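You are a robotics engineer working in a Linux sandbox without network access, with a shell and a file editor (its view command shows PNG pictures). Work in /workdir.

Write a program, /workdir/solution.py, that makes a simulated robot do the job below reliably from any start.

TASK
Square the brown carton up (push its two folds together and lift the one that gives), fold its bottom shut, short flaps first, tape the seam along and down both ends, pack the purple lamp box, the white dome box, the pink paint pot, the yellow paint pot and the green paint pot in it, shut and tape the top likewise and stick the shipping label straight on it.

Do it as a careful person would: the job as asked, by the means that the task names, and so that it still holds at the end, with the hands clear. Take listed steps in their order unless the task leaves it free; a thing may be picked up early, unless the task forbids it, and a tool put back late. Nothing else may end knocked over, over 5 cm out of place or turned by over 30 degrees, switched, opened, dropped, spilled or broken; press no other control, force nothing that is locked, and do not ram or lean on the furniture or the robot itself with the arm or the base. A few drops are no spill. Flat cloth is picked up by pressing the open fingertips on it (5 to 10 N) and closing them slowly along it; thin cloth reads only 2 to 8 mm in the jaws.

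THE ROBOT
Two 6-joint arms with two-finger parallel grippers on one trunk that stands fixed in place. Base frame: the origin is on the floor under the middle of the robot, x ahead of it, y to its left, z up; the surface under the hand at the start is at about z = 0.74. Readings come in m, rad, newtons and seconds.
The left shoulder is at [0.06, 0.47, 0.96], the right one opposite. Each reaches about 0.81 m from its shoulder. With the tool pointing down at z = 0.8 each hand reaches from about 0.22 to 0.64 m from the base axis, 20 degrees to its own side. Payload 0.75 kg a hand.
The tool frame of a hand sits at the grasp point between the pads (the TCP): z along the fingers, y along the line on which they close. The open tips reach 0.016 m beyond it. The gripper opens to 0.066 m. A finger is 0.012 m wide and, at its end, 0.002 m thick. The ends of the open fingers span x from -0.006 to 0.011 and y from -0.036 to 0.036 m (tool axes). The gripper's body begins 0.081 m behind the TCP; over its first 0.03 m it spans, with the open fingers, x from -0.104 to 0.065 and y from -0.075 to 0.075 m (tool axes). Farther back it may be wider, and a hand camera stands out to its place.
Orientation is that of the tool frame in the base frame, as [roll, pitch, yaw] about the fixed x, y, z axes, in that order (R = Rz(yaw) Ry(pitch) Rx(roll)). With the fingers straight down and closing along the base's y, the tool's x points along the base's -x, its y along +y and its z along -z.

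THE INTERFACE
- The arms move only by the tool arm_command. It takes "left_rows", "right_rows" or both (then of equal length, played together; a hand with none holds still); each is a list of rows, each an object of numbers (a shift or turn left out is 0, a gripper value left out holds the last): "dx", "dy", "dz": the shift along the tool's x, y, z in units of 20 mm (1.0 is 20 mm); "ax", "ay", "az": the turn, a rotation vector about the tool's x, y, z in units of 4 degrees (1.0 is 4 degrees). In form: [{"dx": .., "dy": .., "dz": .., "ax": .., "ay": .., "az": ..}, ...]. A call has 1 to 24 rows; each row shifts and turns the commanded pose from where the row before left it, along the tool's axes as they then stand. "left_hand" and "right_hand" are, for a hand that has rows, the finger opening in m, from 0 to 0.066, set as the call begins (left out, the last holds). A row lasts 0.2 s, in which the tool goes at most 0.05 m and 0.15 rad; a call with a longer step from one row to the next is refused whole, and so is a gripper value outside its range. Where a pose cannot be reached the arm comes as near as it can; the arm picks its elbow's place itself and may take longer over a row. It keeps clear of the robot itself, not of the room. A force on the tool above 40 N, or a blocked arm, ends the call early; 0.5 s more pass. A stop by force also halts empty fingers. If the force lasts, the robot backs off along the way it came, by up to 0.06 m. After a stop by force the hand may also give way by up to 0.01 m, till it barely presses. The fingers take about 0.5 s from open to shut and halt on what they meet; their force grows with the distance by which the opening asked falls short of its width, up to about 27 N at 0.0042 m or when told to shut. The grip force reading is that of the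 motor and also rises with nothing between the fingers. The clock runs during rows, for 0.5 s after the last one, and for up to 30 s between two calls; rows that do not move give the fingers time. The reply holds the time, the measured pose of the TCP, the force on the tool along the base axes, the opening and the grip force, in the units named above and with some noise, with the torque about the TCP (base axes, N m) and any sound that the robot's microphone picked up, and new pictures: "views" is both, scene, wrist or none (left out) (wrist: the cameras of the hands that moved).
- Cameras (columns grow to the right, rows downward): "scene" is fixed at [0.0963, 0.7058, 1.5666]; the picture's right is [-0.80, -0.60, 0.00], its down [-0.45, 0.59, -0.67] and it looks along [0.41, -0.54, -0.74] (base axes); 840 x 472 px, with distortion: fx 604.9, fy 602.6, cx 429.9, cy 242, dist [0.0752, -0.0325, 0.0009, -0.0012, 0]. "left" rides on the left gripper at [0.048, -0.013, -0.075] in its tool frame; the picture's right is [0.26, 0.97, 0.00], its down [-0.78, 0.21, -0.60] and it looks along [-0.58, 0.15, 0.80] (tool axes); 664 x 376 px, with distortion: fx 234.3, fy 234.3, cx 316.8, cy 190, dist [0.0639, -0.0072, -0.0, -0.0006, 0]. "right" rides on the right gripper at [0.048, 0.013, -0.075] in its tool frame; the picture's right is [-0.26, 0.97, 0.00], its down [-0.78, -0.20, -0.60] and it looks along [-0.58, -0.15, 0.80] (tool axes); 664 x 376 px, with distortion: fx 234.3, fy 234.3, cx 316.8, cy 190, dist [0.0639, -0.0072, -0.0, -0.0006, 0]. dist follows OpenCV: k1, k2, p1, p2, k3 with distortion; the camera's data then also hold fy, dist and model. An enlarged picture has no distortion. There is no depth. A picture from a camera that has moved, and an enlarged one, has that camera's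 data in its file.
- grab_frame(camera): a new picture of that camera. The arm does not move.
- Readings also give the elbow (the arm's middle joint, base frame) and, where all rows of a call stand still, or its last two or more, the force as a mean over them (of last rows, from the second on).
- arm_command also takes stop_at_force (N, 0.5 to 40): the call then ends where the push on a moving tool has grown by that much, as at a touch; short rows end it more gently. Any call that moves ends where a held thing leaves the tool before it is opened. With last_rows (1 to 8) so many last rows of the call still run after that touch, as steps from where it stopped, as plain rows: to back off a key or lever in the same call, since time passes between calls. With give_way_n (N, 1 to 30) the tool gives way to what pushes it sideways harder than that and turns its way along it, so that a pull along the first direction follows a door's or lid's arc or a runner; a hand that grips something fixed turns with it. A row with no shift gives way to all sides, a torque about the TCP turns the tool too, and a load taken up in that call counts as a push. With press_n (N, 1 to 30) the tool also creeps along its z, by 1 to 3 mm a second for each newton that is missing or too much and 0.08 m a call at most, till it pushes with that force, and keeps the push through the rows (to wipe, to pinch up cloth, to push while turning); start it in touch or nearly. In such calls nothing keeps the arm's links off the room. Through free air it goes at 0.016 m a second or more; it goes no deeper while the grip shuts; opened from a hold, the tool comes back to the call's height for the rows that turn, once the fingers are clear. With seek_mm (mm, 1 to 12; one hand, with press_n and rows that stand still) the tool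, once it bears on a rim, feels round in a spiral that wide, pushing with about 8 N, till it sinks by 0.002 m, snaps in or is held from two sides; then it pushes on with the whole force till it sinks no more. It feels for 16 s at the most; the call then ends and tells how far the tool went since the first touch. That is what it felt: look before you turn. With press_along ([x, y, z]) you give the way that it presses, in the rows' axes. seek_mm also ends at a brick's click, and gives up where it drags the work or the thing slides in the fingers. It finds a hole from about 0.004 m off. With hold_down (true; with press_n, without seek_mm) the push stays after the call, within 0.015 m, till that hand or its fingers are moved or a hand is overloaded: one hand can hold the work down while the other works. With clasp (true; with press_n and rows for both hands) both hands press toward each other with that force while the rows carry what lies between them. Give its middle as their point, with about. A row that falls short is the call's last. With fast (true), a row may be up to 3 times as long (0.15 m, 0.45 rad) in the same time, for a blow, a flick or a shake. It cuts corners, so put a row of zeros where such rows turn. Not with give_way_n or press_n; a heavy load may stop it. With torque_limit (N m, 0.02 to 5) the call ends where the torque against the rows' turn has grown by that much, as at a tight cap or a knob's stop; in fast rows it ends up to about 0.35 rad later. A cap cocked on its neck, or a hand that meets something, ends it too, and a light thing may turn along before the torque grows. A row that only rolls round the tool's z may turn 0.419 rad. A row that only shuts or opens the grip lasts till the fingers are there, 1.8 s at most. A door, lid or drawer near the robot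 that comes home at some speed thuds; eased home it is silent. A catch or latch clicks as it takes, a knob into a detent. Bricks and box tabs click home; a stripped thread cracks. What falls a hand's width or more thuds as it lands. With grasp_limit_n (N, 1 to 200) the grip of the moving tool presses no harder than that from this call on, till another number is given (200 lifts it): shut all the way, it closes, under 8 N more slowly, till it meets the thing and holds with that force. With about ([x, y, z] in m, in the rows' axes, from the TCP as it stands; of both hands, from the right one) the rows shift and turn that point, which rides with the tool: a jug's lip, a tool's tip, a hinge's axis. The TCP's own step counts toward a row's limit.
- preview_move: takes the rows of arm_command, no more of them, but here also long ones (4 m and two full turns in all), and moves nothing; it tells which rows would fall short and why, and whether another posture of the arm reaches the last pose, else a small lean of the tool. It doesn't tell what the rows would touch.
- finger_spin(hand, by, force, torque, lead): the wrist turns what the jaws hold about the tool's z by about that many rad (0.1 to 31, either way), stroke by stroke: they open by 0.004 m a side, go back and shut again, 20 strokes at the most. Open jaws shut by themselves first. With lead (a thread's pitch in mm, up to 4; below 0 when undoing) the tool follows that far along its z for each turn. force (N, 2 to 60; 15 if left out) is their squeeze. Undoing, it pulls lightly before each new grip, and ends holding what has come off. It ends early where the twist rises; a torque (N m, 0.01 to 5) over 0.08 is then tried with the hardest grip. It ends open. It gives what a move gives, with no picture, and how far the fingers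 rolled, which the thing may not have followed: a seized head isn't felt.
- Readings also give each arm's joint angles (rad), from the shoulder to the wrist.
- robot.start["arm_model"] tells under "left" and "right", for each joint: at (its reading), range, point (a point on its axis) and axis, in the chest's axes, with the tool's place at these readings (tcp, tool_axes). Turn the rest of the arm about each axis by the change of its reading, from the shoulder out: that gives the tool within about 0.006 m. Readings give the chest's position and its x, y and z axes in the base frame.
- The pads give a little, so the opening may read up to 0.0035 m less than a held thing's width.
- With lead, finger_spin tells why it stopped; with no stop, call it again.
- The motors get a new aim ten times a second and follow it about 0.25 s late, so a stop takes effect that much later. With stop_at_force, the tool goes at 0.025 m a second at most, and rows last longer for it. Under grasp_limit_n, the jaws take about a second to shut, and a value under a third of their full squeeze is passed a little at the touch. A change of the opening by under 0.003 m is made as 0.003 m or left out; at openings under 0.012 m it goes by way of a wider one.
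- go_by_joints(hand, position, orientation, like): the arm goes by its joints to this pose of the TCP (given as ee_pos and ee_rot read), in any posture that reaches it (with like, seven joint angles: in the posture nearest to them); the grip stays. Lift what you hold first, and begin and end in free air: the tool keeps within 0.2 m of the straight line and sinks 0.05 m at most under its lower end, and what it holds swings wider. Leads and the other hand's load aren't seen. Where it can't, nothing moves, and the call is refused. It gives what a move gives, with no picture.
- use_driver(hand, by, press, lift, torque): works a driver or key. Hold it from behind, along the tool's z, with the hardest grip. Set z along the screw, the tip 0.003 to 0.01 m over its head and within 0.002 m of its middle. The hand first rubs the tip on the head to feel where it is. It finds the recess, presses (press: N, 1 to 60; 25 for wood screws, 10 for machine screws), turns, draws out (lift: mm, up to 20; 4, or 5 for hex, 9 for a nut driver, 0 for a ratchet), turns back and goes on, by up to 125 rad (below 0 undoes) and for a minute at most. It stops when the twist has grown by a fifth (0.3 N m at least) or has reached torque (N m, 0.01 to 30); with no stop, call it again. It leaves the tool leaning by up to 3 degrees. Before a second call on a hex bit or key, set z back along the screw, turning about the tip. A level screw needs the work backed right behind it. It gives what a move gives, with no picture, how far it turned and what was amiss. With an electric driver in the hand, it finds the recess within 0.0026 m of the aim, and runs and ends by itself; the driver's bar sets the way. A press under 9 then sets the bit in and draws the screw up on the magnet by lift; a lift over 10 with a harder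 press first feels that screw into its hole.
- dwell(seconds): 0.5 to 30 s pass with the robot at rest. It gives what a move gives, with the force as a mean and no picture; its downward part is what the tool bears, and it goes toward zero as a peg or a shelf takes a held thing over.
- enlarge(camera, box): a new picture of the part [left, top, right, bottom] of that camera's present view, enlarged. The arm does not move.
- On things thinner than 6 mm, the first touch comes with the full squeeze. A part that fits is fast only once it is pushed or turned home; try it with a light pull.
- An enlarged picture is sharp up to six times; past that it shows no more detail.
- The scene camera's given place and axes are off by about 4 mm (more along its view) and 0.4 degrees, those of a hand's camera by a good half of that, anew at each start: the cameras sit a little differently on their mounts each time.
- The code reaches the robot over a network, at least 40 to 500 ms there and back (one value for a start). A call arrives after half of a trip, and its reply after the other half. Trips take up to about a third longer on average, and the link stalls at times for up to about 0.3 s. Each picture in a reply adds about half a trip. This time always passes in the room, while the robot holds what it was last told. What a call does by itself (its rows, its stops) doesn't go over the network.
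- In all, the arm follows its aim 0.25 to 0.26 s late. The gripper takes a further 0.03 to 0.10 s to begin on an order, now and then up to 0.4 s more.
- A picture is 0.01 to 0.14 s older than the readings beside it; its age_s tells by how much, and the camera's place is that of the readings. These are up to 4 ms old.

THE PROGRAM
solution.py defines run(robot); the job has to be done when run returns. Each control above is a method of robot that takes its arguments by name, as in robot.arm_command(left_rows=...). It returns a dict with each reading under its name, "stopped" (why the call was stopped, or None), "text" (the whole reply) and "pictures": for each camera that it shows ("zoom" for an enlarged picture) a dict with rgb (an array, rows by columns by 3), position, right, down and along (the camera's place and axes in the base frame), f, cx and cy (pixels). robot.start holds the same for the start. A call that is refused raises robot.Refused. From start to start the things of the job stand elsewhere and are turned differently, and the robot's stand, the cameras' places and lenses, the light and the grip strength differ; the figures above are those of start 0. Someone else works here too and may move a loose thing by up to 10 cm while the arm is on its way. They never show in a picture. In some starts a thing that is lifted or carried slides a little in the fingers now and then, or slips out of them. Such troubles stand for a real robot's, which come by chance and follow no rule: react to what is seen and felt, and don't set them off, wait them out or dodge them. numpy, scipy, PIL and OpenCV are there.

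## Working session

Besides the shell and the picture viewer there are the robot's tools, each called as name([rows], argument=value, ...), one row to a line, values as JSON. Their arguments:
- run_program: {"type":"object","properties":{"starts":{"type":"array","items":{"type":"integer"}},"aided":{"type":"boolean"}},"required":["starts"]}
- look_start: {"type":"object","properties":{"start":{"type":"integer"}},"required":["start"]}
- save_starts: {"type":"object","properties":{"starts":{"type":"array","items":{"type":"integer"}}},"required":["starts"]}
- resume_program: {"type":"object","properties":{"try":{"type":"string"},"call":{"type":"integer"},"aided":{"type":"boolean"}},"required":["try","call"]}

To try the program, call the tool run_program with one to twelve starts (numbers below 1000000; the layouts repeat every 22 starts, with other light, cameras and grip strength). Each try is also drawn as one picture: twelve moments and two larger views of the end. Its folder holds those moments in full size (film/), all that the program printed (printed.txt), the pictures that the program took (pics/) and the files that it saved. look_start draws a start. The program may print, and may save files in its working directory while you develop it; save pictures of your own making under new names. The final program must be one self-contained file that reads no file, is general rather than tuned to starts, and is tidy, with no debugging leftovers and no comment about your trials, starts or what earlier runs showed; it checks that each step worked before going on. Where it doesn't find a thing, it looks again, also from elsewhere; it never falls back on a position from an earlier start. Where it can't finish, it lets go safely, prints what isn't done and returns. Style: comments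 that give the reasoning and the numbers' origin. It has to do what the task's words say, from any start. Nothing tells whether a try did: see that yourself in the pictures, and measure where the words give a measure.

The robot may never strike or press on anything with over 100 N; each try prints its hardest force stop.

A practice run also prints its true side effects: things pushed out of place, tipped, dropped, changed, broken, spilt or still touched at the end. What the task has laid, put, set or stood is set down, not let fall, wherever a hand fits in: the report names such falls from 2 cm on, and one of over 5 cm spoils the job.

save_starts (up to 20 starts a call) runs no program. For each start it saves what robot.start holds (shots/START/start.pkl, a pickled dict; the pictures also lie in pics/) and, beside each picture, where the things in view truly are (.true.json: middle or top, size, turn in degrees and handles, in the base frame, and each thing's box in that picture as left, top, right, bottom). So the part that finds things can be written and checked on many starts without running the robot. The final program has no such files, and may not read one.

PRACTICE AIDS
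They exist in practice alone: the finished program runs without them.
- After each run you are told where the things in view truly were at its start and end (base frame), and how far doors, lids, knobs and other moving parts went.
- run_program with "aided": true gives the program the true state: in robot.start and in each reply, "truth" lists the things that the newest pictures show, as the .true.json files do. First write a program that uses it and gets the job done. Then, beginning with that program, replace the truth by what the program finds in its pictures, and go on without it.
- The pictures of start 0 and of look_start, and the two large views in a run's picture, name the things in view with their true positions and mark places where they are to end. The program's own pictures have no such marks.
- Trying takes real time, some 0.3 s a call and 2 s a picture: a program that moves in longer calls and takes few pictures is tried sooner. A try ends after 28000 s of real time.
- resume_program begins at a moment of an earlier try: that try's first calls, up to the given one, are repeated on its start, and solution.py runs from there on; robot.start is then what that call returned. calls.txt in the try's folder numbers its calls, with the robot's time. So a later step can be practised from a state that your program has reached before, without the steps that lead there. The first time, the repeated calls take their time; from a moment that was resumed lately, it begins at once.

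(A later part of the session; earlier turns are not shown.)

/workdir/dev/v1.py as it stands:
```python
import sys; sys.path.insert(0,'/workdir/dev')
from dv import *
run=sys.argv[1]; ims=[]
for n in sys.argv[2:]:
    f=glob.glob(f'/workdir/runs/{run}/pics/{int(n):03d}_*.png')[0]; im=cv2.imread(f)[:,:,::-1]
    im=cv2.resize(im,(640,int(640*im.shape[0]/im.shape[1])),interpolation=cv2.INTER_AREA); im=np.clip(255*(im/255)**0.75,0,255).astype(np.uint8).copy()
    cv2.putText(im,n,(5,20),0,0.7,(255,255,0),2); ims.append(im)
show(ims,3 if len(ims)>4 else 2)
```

View /workdir/v/m1.png

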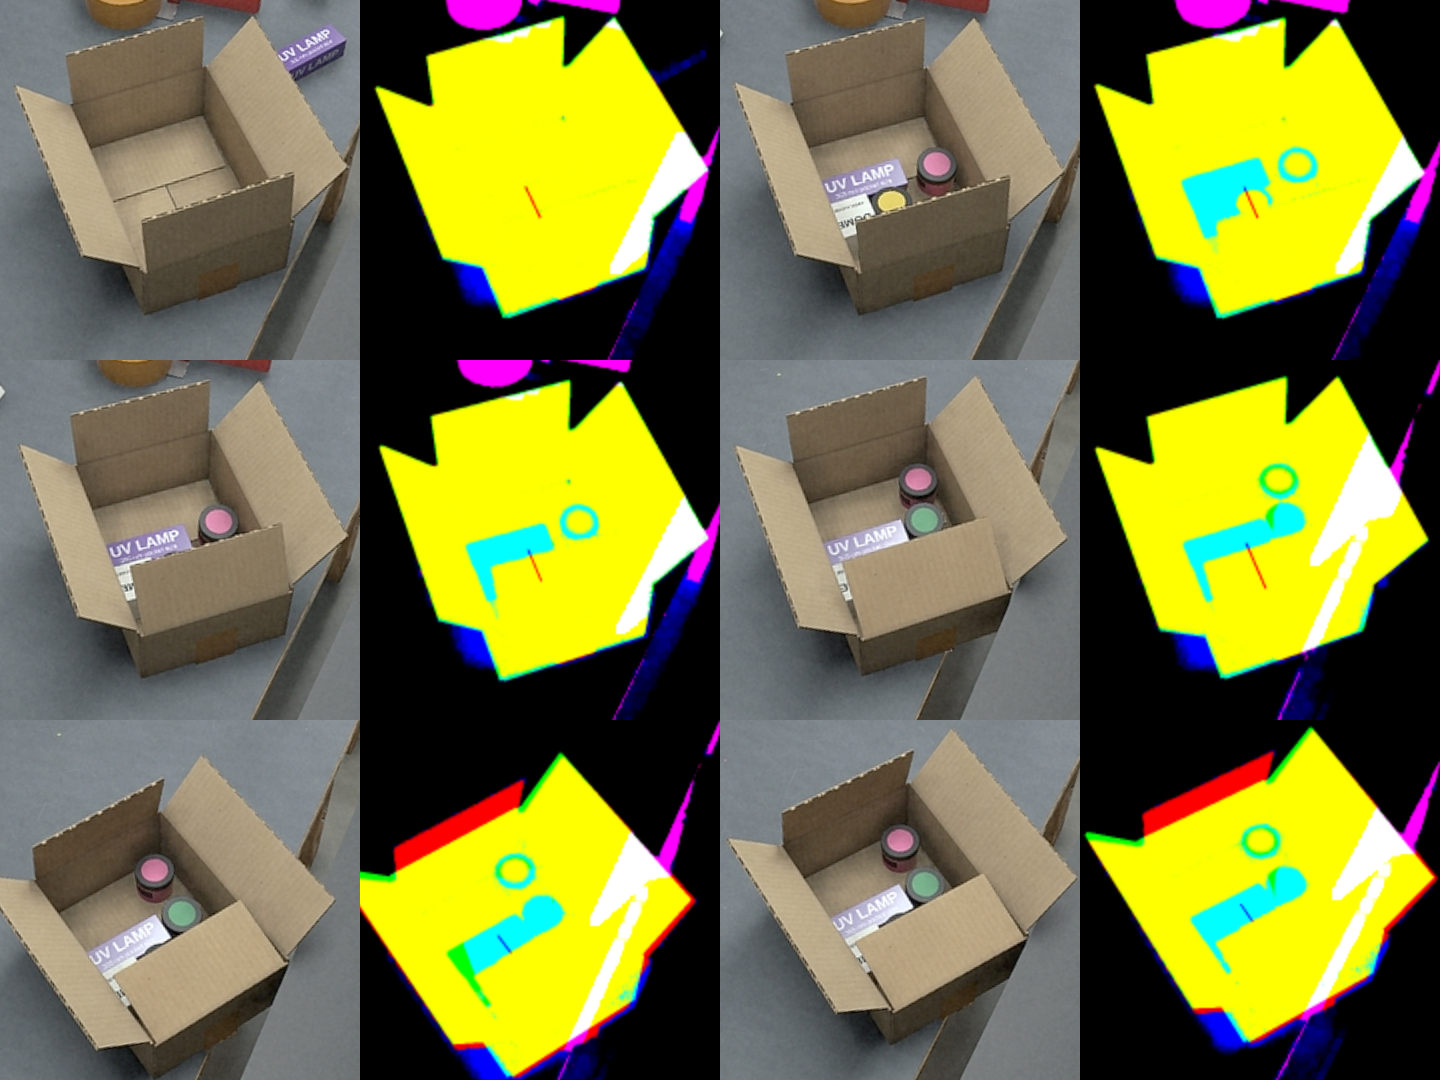

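```bash
cd /workdir && cat src/e_plan.py; sed -n '/^class Rig/,$p' src/b_rig.py
```

```text
# --------------------------------------------------------------- clearance
# The robot keeps clear of nothing in the room, so every motion is first tried on a model in which
# the arms and the things are sets of boxes.

def block(x, y, z, pose=Pose(), name=""):
    """A box from its ranges, in mm, along the axes of a frame."""
    ranges = np.array([x, y, z]) / 1000
    return Slab(pose * Pose(ranges.mean(1)), (ranges[:, 1] - ranges[:, 0]) / 2, name)


# Measured on pictures of the arms. The links are numbered as links() returns them.
BODY = [(0, block((-35, 35), (-50, 50), (0, 300))), (0, block((-25, 90), (-50, 50), (265, 335))),
        (1, block((-28, 28), (-50, 50), (-30, 60))), (1, block((-22, 22), (-24, 24), (60, 200))),
        (2, block((-30, 30), (-42, 42), (-110, 25))),
        (3, block((-42, 42), (-42, 42), (-232, -145))), (3, block((-38, 27), (-38, 38), (-145, -100))),
        (3, block((-19, 21), (-77, 77), (-105, -72))),           # the fingers' rail
        (3, block((-112, -60), (-27, 27), (-142, -93))), (3, block((-62, -35), (-18, 18), (-150, -110))),
        (3, block((20, 63), (-26, 26), (-95, -68)))]             # the two cameras and their stalk
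# A finger in slices from its tip back: the range along the tool's x, the thickness, the range along z.
FINGER = [((-2, 11), 3, (11, 16)), ((-4, 12), 6, (3, 11)), ((-8, 15), 10, (-7, 3)), ((-12, 18), 14, (-18, -7)),
          ((-16, 21), 19, (-30, -18)), ((-21, 25), 25, (-45, -30)), ((-27, 29), 33, (-72, -45))]
ROOM = [block((190, 1200), (-900, 900), (600, 740), name="table"),
        block((-300, 195), (-700, 700), (600, 832), name="platform")]


class Shape:
    """Boxes through the moments of a motion: centres and axes by moment and box, and half sizes."""

    def __init__(self, p, R, half):
        self.p, self.R, self.half = p, R, half

    @staticmethod
    def of(*moments):
        return Shape(np.array([[s.pose.p for s in slabs] for slabs in moments]),
                     np.array([[s.pose.R for s in slabs] for slabs in moments]),
                     np.array([s.half for s in moments[0]]))

    @staticmethod
    def arm(hand, q, opening, load=(), tips=0):
        """An arm with what it carries, less the first `tips` slices of its fingers."""
        parts = BODY + [(3, slab) for slab in load]
        for x, thick, z in FINGER[tips:]:
            parts += [(3, block(x, sorted((k * opening * 500, k * (opening * 500 + thick))), z)) for k in (-1, 1)]
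        origins, axes = links(hand, np.atleast_2d(q))
        link, local = [i for i, _ in parts], Shape.of([slab for _, slab in parts])
        axes = axes[:, link]
        return Shape(origins[:, link] + (axes @ local.p[0, :, :, None])[..., 0], axes @ local.R, local.half)

    def only(self, boxes):
        return Shape(self.p[:, boxes], self.R[:, boxes], self.half[boxes])

    def during(self, moments):
        return Shape(self.p[moments], self.R[moments], self.half) if len(self.p) > 1 else self

    def gaps(self, other, most=0.05):
        """For each moment the least gap to another shape: below zero where they overlap."""
        count, batch = max(len(self.p), len(other.p)), 1 + 100000 // (len(self.half) * len(other.half))
        if count > batch:             # in batches, to spare memory
            return np.concatenate([self.during(slice(i, i + batch)).gaps(other.during(slice(i, i + batch)), most)
                                   for i in range(0, count, batch)])
        pa, Ra, pb, Rb = (np.broadcast_to(v, (count,) + v.shape[1:]) for v in (self.p, self.R, other.p, other.R))
        # Only pairs whose one box comes near the ball round the other are worked out in full.
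        local = pa[:, None] @ Rb - (pb[:, :, None] @ Rb)
        outside = np.maximum(np.abs(local) - other.half[:, None], 0)
        k, j, i = np.nonzero((outside * outside).sum(-1) < (most + np.linalg.norm(self.half, axis=1)) ** 2)
        a, b = self.half[i], other.half[j]
        M = np.swapaxes(Ra[k, i], 1, 2) @ Rb[k, j]
        t = ((pb[k, j] - pa[k, i])[:, None] @ Ra[k, i])[:, 0]
        A, u, v = np.abs(M), [1, 2, 0], [2, 0, 1]
        # Two boxes are apart by the widest gap along a face's normal or across two edges.
        faces = np.maximum(np.abs(t) - a - (A @ b[..., None])[..., 0],
                           np.abs(t[:, None] @ M)[:, 0] - b - (a[:, None] @ A)[:, 0])
        edges = (np.abs(t[:, v, None] * M[:, u] - t[:, u, None] * M[:, v])
                 - a[:, u, None] * A[:, v] - a[:, v, None] * A[:, u]
                 - b[:, None, u] * A[:, :, v] - b[:, None, v] * A[:, :, u] - 1e-5) / np.sqrt(np.maximum(1 - M * M, 1e-9))
        least = np.full(count, most)
        np.minimum.at(least, k, np.maximum(faces.max(1), edges.max((1, 2))))
        return least


def self_gaps(shape):
    """Gaps between a hand (past its wrist) and its own upper arm."""
    return shape.only(slice(7, None)).gaps(shape.only(slice(0, 3)))


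def between(a, b, step=0.04):
    """Joint angles from a to b, close enough that no part of the arm moves more than about 2 cm."""
    count = int(np.abs((b - a) * [1, 1, 0.8, 0.45, 0.45, 0.3]).max() / step) + 2
    return np.linspace(a, b, count)


def strain(arm, q):
    """A cost for postures near the joints' stops, near full stretch or with the wrist straight."""
    read = q - arm.offset
    room = np.min([(read - JOINT_MIN).min(-1), (JOINT_MAX - read).min(-1),
                   0.5 * (read[..., 2] - 0.25), np.abs(read[..., 4]) + 0.05], axis=0)
    return np.where(room > 0.1, 3 * np.maximum(1 - room / 0.45, 0) ** 2, np.inf)


def crowding(gap, least=0.004, ample=0.022):
    """A cost for coming close to things."""
    return np.where(gap > least, 8 * np.maximum(1 - (gap - least) / (ample - least), 0) ** 2, np.inf)


def all_tracks(arm, poses, cost, price=0.0, near=None):
    """For each run of poses (by candidate and step) its joint track and its cost.

    cost(q, step) prices postures; a run costs its own price and that of its dearest step."""
    q = inverse(arm.hand, poses.p, poses.R)
    count, q = q.shape[1], q.reshape(-1, *q.shape[2:])
    total = strain(arm, q).max(1) + np.resize(price, len(q))
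    total[np.abs(np.diff(q, axis=1)).max((1, 2), initial=0) > 0.9] = np.inf
    if near is not None:
        total += 0.1 * np.nan_to_num(np.linalg.norm(q[:, 0] - near, axis=1))
    crowded = np.zeros(len(q))
    for step in range(q.shape[1]):
        alive = np.nonzero(np.isfinite(total + crowded))[0]
        if len(alive):
            crowded[alive] = np.maximum(crowded[alive], cost(q[alive, step], step))
    # Each run was tried with the wrist bent either way.
    better = np.argmin((total + crowded).reshape(2, count), 0) * count + np.arange(count)
    return q[better], (total + crowded)[better]


def best_track(arm, poses, cost, price=0.0, near=None):
    """The index, joint track and cost of the cheapest of these runs."""
    tracks, costs = all_tracks(arm, poses, cost, price, near)
    best = np.argmin(costs)
    if not np.isfinite(costs[best]):
        raise NoRoom(f"the {arm.hand} hand finds no room")
    return best, tracks[best], costs[best]


def best_chain(arm, stages, keep=2500):
    """The cheapest smooth track that takes one of the poses of each stage, and its dearest step.

    A stage is an array of poses, their prices and a function that prices postures."""
    layers = []
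    for poses, price, cost in stages:
        q = inverse(arm.hand, poses.p, poses.R).reshape(-1, 6)
        own = strain(arm, q) + np.resize(price, len(q))
        alive = np.isfinite(own)
        q, own = q[alive], own[alive] + (cost(q[alive]) if alive.any() else 0)
        kept = np.argsort(own)[:min(keep, np.isfinite(own).sum())]
        if len(kept) == 0:
            raise NoRoom(f"the {arm.hand} hand finds no room")
        q, own, total, source = q[kept], own[kept], own[kept], None
        if layers:
            leap = cdist(q, layers[-1][0], "sqeuclidean")
            ways = layers[-1][2] + np.where((leap < 0.8) & (np.outer(q[:, 4], layers[-1][0][:, 4]) > 0), 6 * leap, np.inf)
            total, source = own + ways.min(1), ways.argmin(1)
        layers.append((q, own, total, source))
    best, track, dearest = np.argmin(layers[-1][2]), [], 0
    if not np.isfinite(layers[-1][2][best]):
        raise NoRoom(f"the {arm.hand} hand finds no smooth way")
    for q, own, _, source in layers[::-1]:
        track.insert(0, q[best])
        dearest, best = max(dearest, own[best]), None if source is None else source[best]
    return np.array(track), dearest


RANDOM = np.random.default_rng(0)


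def route(arm, goal, gaps, plain=True):
    """Joint angles to go by on a clear way to the goal; gaps(q) tells the clearance of postures."""
    start = arm.q
    ends, bends = gaps(np.array([start, goal])), np.sign([arm.bend(start), arm.bend(goal)])

    def completed(stops):
        """Where the wrist has to pass straight, it does so in a leg of its own."""
        way = []
        for a, b in zip([start] + stops, stops + [goal]):
            if arm.bend(a) * arm.bend(b) < 0:
                straight = a + (b - a) * arm.bend(a) / (a[4] - b[4])
                way += [straight + np.eye(6)[4] * 0.25 * np.sign(arm.bend(end)) for end in (a, b)]
            way.append(b)
        return way

    def shortfall(way):
        """How far the way comes within 25 mm of things; near its ends it may be as close as they are."""
        q = np.concatenate([between(a, b) for a, b in zip([start] + way, way)])
        far, clear = [np.abs(q - end).max(1) for end in (start, goal)], gaps(q)
        wanted, least = (np.minimum(most, np.min([gap - 0.002 + slope * d for gap, d in zip(ends, far)], axis=0))
                         for most, slope in ((0.025, 0.06), (0.008, 0.01)))
        return np.max(wanted - clear) + 0.015 * np.any(clear < least - 0.001)

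    def usable(q):
        return arm.slack(q) > 0.1 and (bends * arm.bend(q)).max() > 0.3

    def above(q):
        """No further stop, or one straight above this end of the way."""
        raised = [nearest_posture(arm.hand, forward(arm.hand, q).shifted(Z * up), q) for up in (0.05, 0.1, 0.16)]
        return [[]] + [[up] for up in raised if up is not None and usable(up) and np.abs(up - q).max() < 0.9]

    def detours(spread):
        for shares in [[0.5], [0.15, 0.85]] * 50:
            head, tail = stops[RANDOM.integers(len(stops))]
            a, b = (head or [start])[0], (tail or [goal])[0]
            # Ways round things mostly lead over them, with the upper arm leaning back.
            shift = (RANDOM.normal(size=6) * [0.6, 0.5, 0.6, 0.8, 0.8, 0.5] - [0, 0.5, 0.3, 0, 0, 0]) * spread
            vias = [a + (b - a) * t + shift + RANDOM.normal(size=6) * 0.25 * spread for t in shares]
            if all(map(usable, vias)) and gaps(np.array(vias)).min() > 0.03:
                yield head + vias + tail

    best, stops = (np.inf, None), [(head, tail) for head in above(start) for tail in above(goal)]
    for spread in (0, 0.1, 0.25, 0.4, 0.6, 0.8, 1.0, 0.5, 0.7)[not plain:]:
        if best[0] <= 0 or (best[0] < 0.008 and spread > 0.5):
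            break
        ways = map(completed, detours(spread) if spread else [head + tail for head, tail in stops])
        for way in sorted(ways, key=lambda way: np.linalg.norm(np.diff([start] + way, axis=0), axis=1).sum())[:25]:
            best = min(best, (shortfall(way), way), key=lambda tried: tried[0])
            if best[0] <= 0:
                break
    if best[0] > 0.015:
        raise NoRoom(f"no clear way was found for the {arm.hand} arm")
    log("route", round(best[0], 3), len(best[1])) if best[0] > 0.004 else None
    return best[1]
class Rig:
    """Both arms and the cameras, with the errors of their readings taken out."""

    def __init__(self, robot):
        self.robot = robot
        self.arms = {hand: Arm(hand) for hand in HANDS}
        self.left, self.right = self.arms["left"], self.arms["right"]
        self.scene = View(robot.start["pictures"]["scene"])
        self.scene_fix = Pose()       # the scene camera's true place, in its given frame
        self.reply = robot.start
        self.heard = ""               # the sounds since this was last emptied
        for arm in self.arms.values():
            arm.q = self.joints(arm.hand)
            arm.width = self.reply[arm.hand + "_width"]

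    def call(self, name, **arguments):
        try:
            reply = getattr(self.robot, name)(**arguments)
        except self.robot.Refused as refusal:
            raise NoWay(f"the robot refused a call ({refusal})") from None
        if "left_ee_pos" in reply:
            self.reply = reply
        self.heard += "".join(line for line in reply.get("text", "").splitlines() if line.startswith("heard"))
        return reply

    def read_joints(self, hand):
        return np.array(self.reply[hand + "_joint angles"], float)[[0, 1, 3, 4, 5, 6]]

    def joints(self, hand):
        return self.read_joints(hand) + self.arms[hand].offset

    def at(self, hand):
        """Where the tool truly is."""
        return forward(hand, self.joints(hand))

    def opening(self, hand):
        return self.reply[hand + "_width"]

    def jump(self, hand, q):
        """Go by joints. This also makes the robot's command known exactly, which rows never do."""
        arm = self.arms[hand]
        before, target = arm.q, arm.command(q)
        try:
            reply = self.call("go_by_joints", hand=hand, position=target.p.tolist(), like=np.insert(q - arm.offset, 2, 0.0).tolist(),
                              orientation=Rotation.from_matrix(target.R).as_euler("xyz").tolist())
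        except NoWay:
            arm.q = before
            raise
        arm.sent = target
        return reply

    def play(self, tracks, widths=None, **arguments):
        """Run lists of joint angles, one entry to a row of 0.2 s, for one hand or both."""
        for hand, track in tracks.items():
            arm = self.arms[hand]
            arguments[hand + "_rows"] = [arm.row(q) for q in track]
            if widths and widths.get(hand) is not None:
                arm.width = arguments[hand + "_hand"] = float(widths[hand])
        reply = self.call("arm_command", **arguments)
        if reply["stopped"] or "out of reach" in reply["text"]:
            self.after_stop(reply)
        return reply

    def after_stop(self, reply):
        """A stop leaves both hands commanded to wherever they are, also one that was only pressing on something."""
        for hand, arm in self.arms.items():
            arm.q, arm.trim = self.joints(hand), np.zeros(6)
            self.jump(hand, arm.q)
        raise Trouble(f"a move was stopped ({reply['stopped'] or 'out of reach'})")

    def travel(self, hand, way, **options):
        """Go through postures by the joints. Rows cannot pass a straight wrist, so go_by_joints does that part."""
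        arm = self.arms[hand]
        for q in way:
            if arm.bend(arm.q) * arm.bend(q) > 0:
                self.move(**{hand: q}, **options)
            else:
                self.jump(hand, q)

    def move(self, left=None, right=None, speed=0.15, spin=35, hold=0, widths=None, by_joints=False, **options):
        """Take the hands through poses, in step with each other, easing in and out.

        speed is in m/s and spin in degrees/s. Between poses the tool goes straight, or with
        by_joints the joints do; then joint angles may be given in place of poses."""
        ways = {hand: way if isinstance(way, list) else [way]
                for hand, way in zip(HANDS, (left, right)) if way is not None}
        legs = max([len(way) for way in ways.values()], default=1)
        for hand in widths or {}:
            ways.setdefault(hand, [self.arms[hand].q])
        fine = {hand: self.trace(hand, way + way[-1:] * (legs - len(way)), by_joints) for hand, way in ways.items()}
        # The time for each fine step is set by whichever hand, or joint, needs longest for it.
        steps = np.full(len(next(iter(fine.values()))) - 1, 1e-6)
        for hand, track in fine.items():
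            poses = [forward(hand, q) for q in track]
            gaps = np.array([a.gap(b) for a, b in zip(poses, poses[1:])])
            swing = np.degrees(np.abs(np.diff(track, axis=0)).max(1))
            steps = np.max([steps, gaps[:, 0] / speed, gaps[:, 1] / spin, swing / (1.5 * spin)], axis=0)
        clock = np.r_[0, np.cumsum(steps)]
        # An abrupt start or stop makes the soft joints overshoot, and a load slip. The arms stop after each call.
        ramp = 1 + int(max(self.arms[hand].weight[0] for hand in ways))
        calls = int(np.ceil(clock[-1] / 0.2 / (22 - ramp)))
        rising = np.arange(1, np.ceil(clock[-1] / 0.2 / calls) + ramp + 1) / (ramp + 1)
        pace = np.minimum(1, np.minimum(rising, rising[::-1]))
        for k in range(calls):
            last = k == calls - 1
            times = (k + np.r_[np.cumsum(pace) / pace.sum(), np.ones(hold * last)]) / calls * clock[-1]
            reply = self.play({hand: np.array([np.interp(times, clock, joint) for joint in track.T]).T for hand, track in fine.items()},
                              widths, **(options if last else {}))
        return reply

    def trace(self, hand, way, by_joints, pieces=16):
        """Joint angles in fine steps along a way, from the present aim on."""
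        arm = self.arms[hand]
        track = [arm.q]
        for goal in way:
            begin = track[-1]
            shares = np.arange(1, pieces + 1) / pieces
            if by_joints or not isinstance(goal, Pose):
                end = arm.solve(goal, begin) if isinstance(goal, Pose) else goal
                track += [begin + (end - begin) * t for t in shares]
                continue
            for t in shares:
                track.append(arm.solve(forward(hand, begin).toward(goal, t), track[-1]))
                if np.abs(track[-1] - track[-2]).max() > 1.2:
                    raise Trouble(f"the {hand} wrist would have to flip on its way")
        return np.array(track)

    def grip(self, hand, width, **options):
        self.play({hand: [self.arms[hand].q] * 3}, {hand: width}, **options)
        return self.opening(hand)

    def look(self, camera, around=None):
        """A new picture; with points `around`, the scene camera's is enlarged to just hold them."""
        if around is None:
            return self.view(camera, self.call("grab_frame", camera=camera)["pictures"][camera])
        uv = self.scene.project(around, self.scene.given * self.scene_fix)
        box = np.r_[np.maximum(uv.min(0), 0), np.minimum(uv.max(0), self.scene.size - 1)]
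        return self.view(camera, self.call("enlarge", camera=camera, box=[int(v) for v in box])["pictures"]["zoom"])

    def view(self, camera, picture):
        """A picture just taken, with the true place of its camera and the arms as they stand in it."""
        view = View(picture)
        view.camera, view.read = camera, {hand: self.read_joints(hand) for hand in HANDS}
        view.opening = {hand: self.opening(hand) for hand in HANDS}
        if camera != "scene":
            view.given = as_read(camera, view.read[camera]).inv() * view.given
        self.place(view)
        return view

    def place(self, view):
        arm = self.arms.get(view.camera)
        view.pose = forward(arm.hand, view.read[arm.hand] + arm.offset) * view.given * arm.mount if arm else view.given * self.scene_fix
```

```bash
cd /workdir && for s in 82 85; do ls runs/103_start$s/pics | grep png | tr '\n' ' ' | sed 's/.png//g' | cut -c700-; echo; done
```

```text
zoom 324_zoom 325_zoom 326_zoom 327_zoom 328_zoom 330_right 335_right 348_right 354_right 369_right 371_zoom 372_zoom 373_zoom 375_right 380_right 395_right 397_zoom 398_zoom 399_zoom 401_left 406_left 417_left 421_zoom 422_zoom 423_zoom 425_left 431_left 442_left 446_zoom 447_zoom 448_zoom 450_left 456_left 480_zoom 481_zoom 482_zoom 484_left 490_left 508_left 511_zoom 512_zoom 513_zoom 515_left 534_zoom 535_zoom 536_zoom 539_left 558_zoom 559_zoom 560_zoom 562_left 582_zoom 583_zoom 584_zoom 586_left 602_zoom 603_zoom 604_zoom 607_left 627_zoom 628_zoom 629_zoom 630_zoom 631_zoom 632_zoom 638_zoom 651_zoom 652_zoom 653_zoom 654_zoom 655_zoom 656_zoom 

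right 329_right 331_zoom 332_zoom 333_zoom 338_left 341_left 356_left 359_zoom 360_zoom 362_zoom 364_left 370_left 384_left 388_zoom 389_zoom 390_zoom 392_left 398_left 425_zoom 426_zoom 427_zoom 429_left 433_left 459_zoom 460_zoom 461_zoom 463_left 466_left 482_left 485_zoom 486_zoom 487_zoom 490_left 515_zoom 516_zoom 517_zoom 520_left 534_zoom 535_zoom 536_zoom 539_left 542_zoom 543_zoom 544_zoom 549_zoom 564_zoom 565_zoom 566_zoom 572_zoom 587_zoom 588_zoom 589_zoom 590_zoom 591_zoom 592_zoom 593_zoom 
```

```bash
cd /workdir/dev && python v1.py 103_start82 442 446 480 508 511 534 558 582 607 627 638 651 && cp ../v/m1.png ../v/m2.png && python v1.py 103_start85 384 388 425 459 482 485 515 534 542 549 564 587
```

```text
(no output)
```

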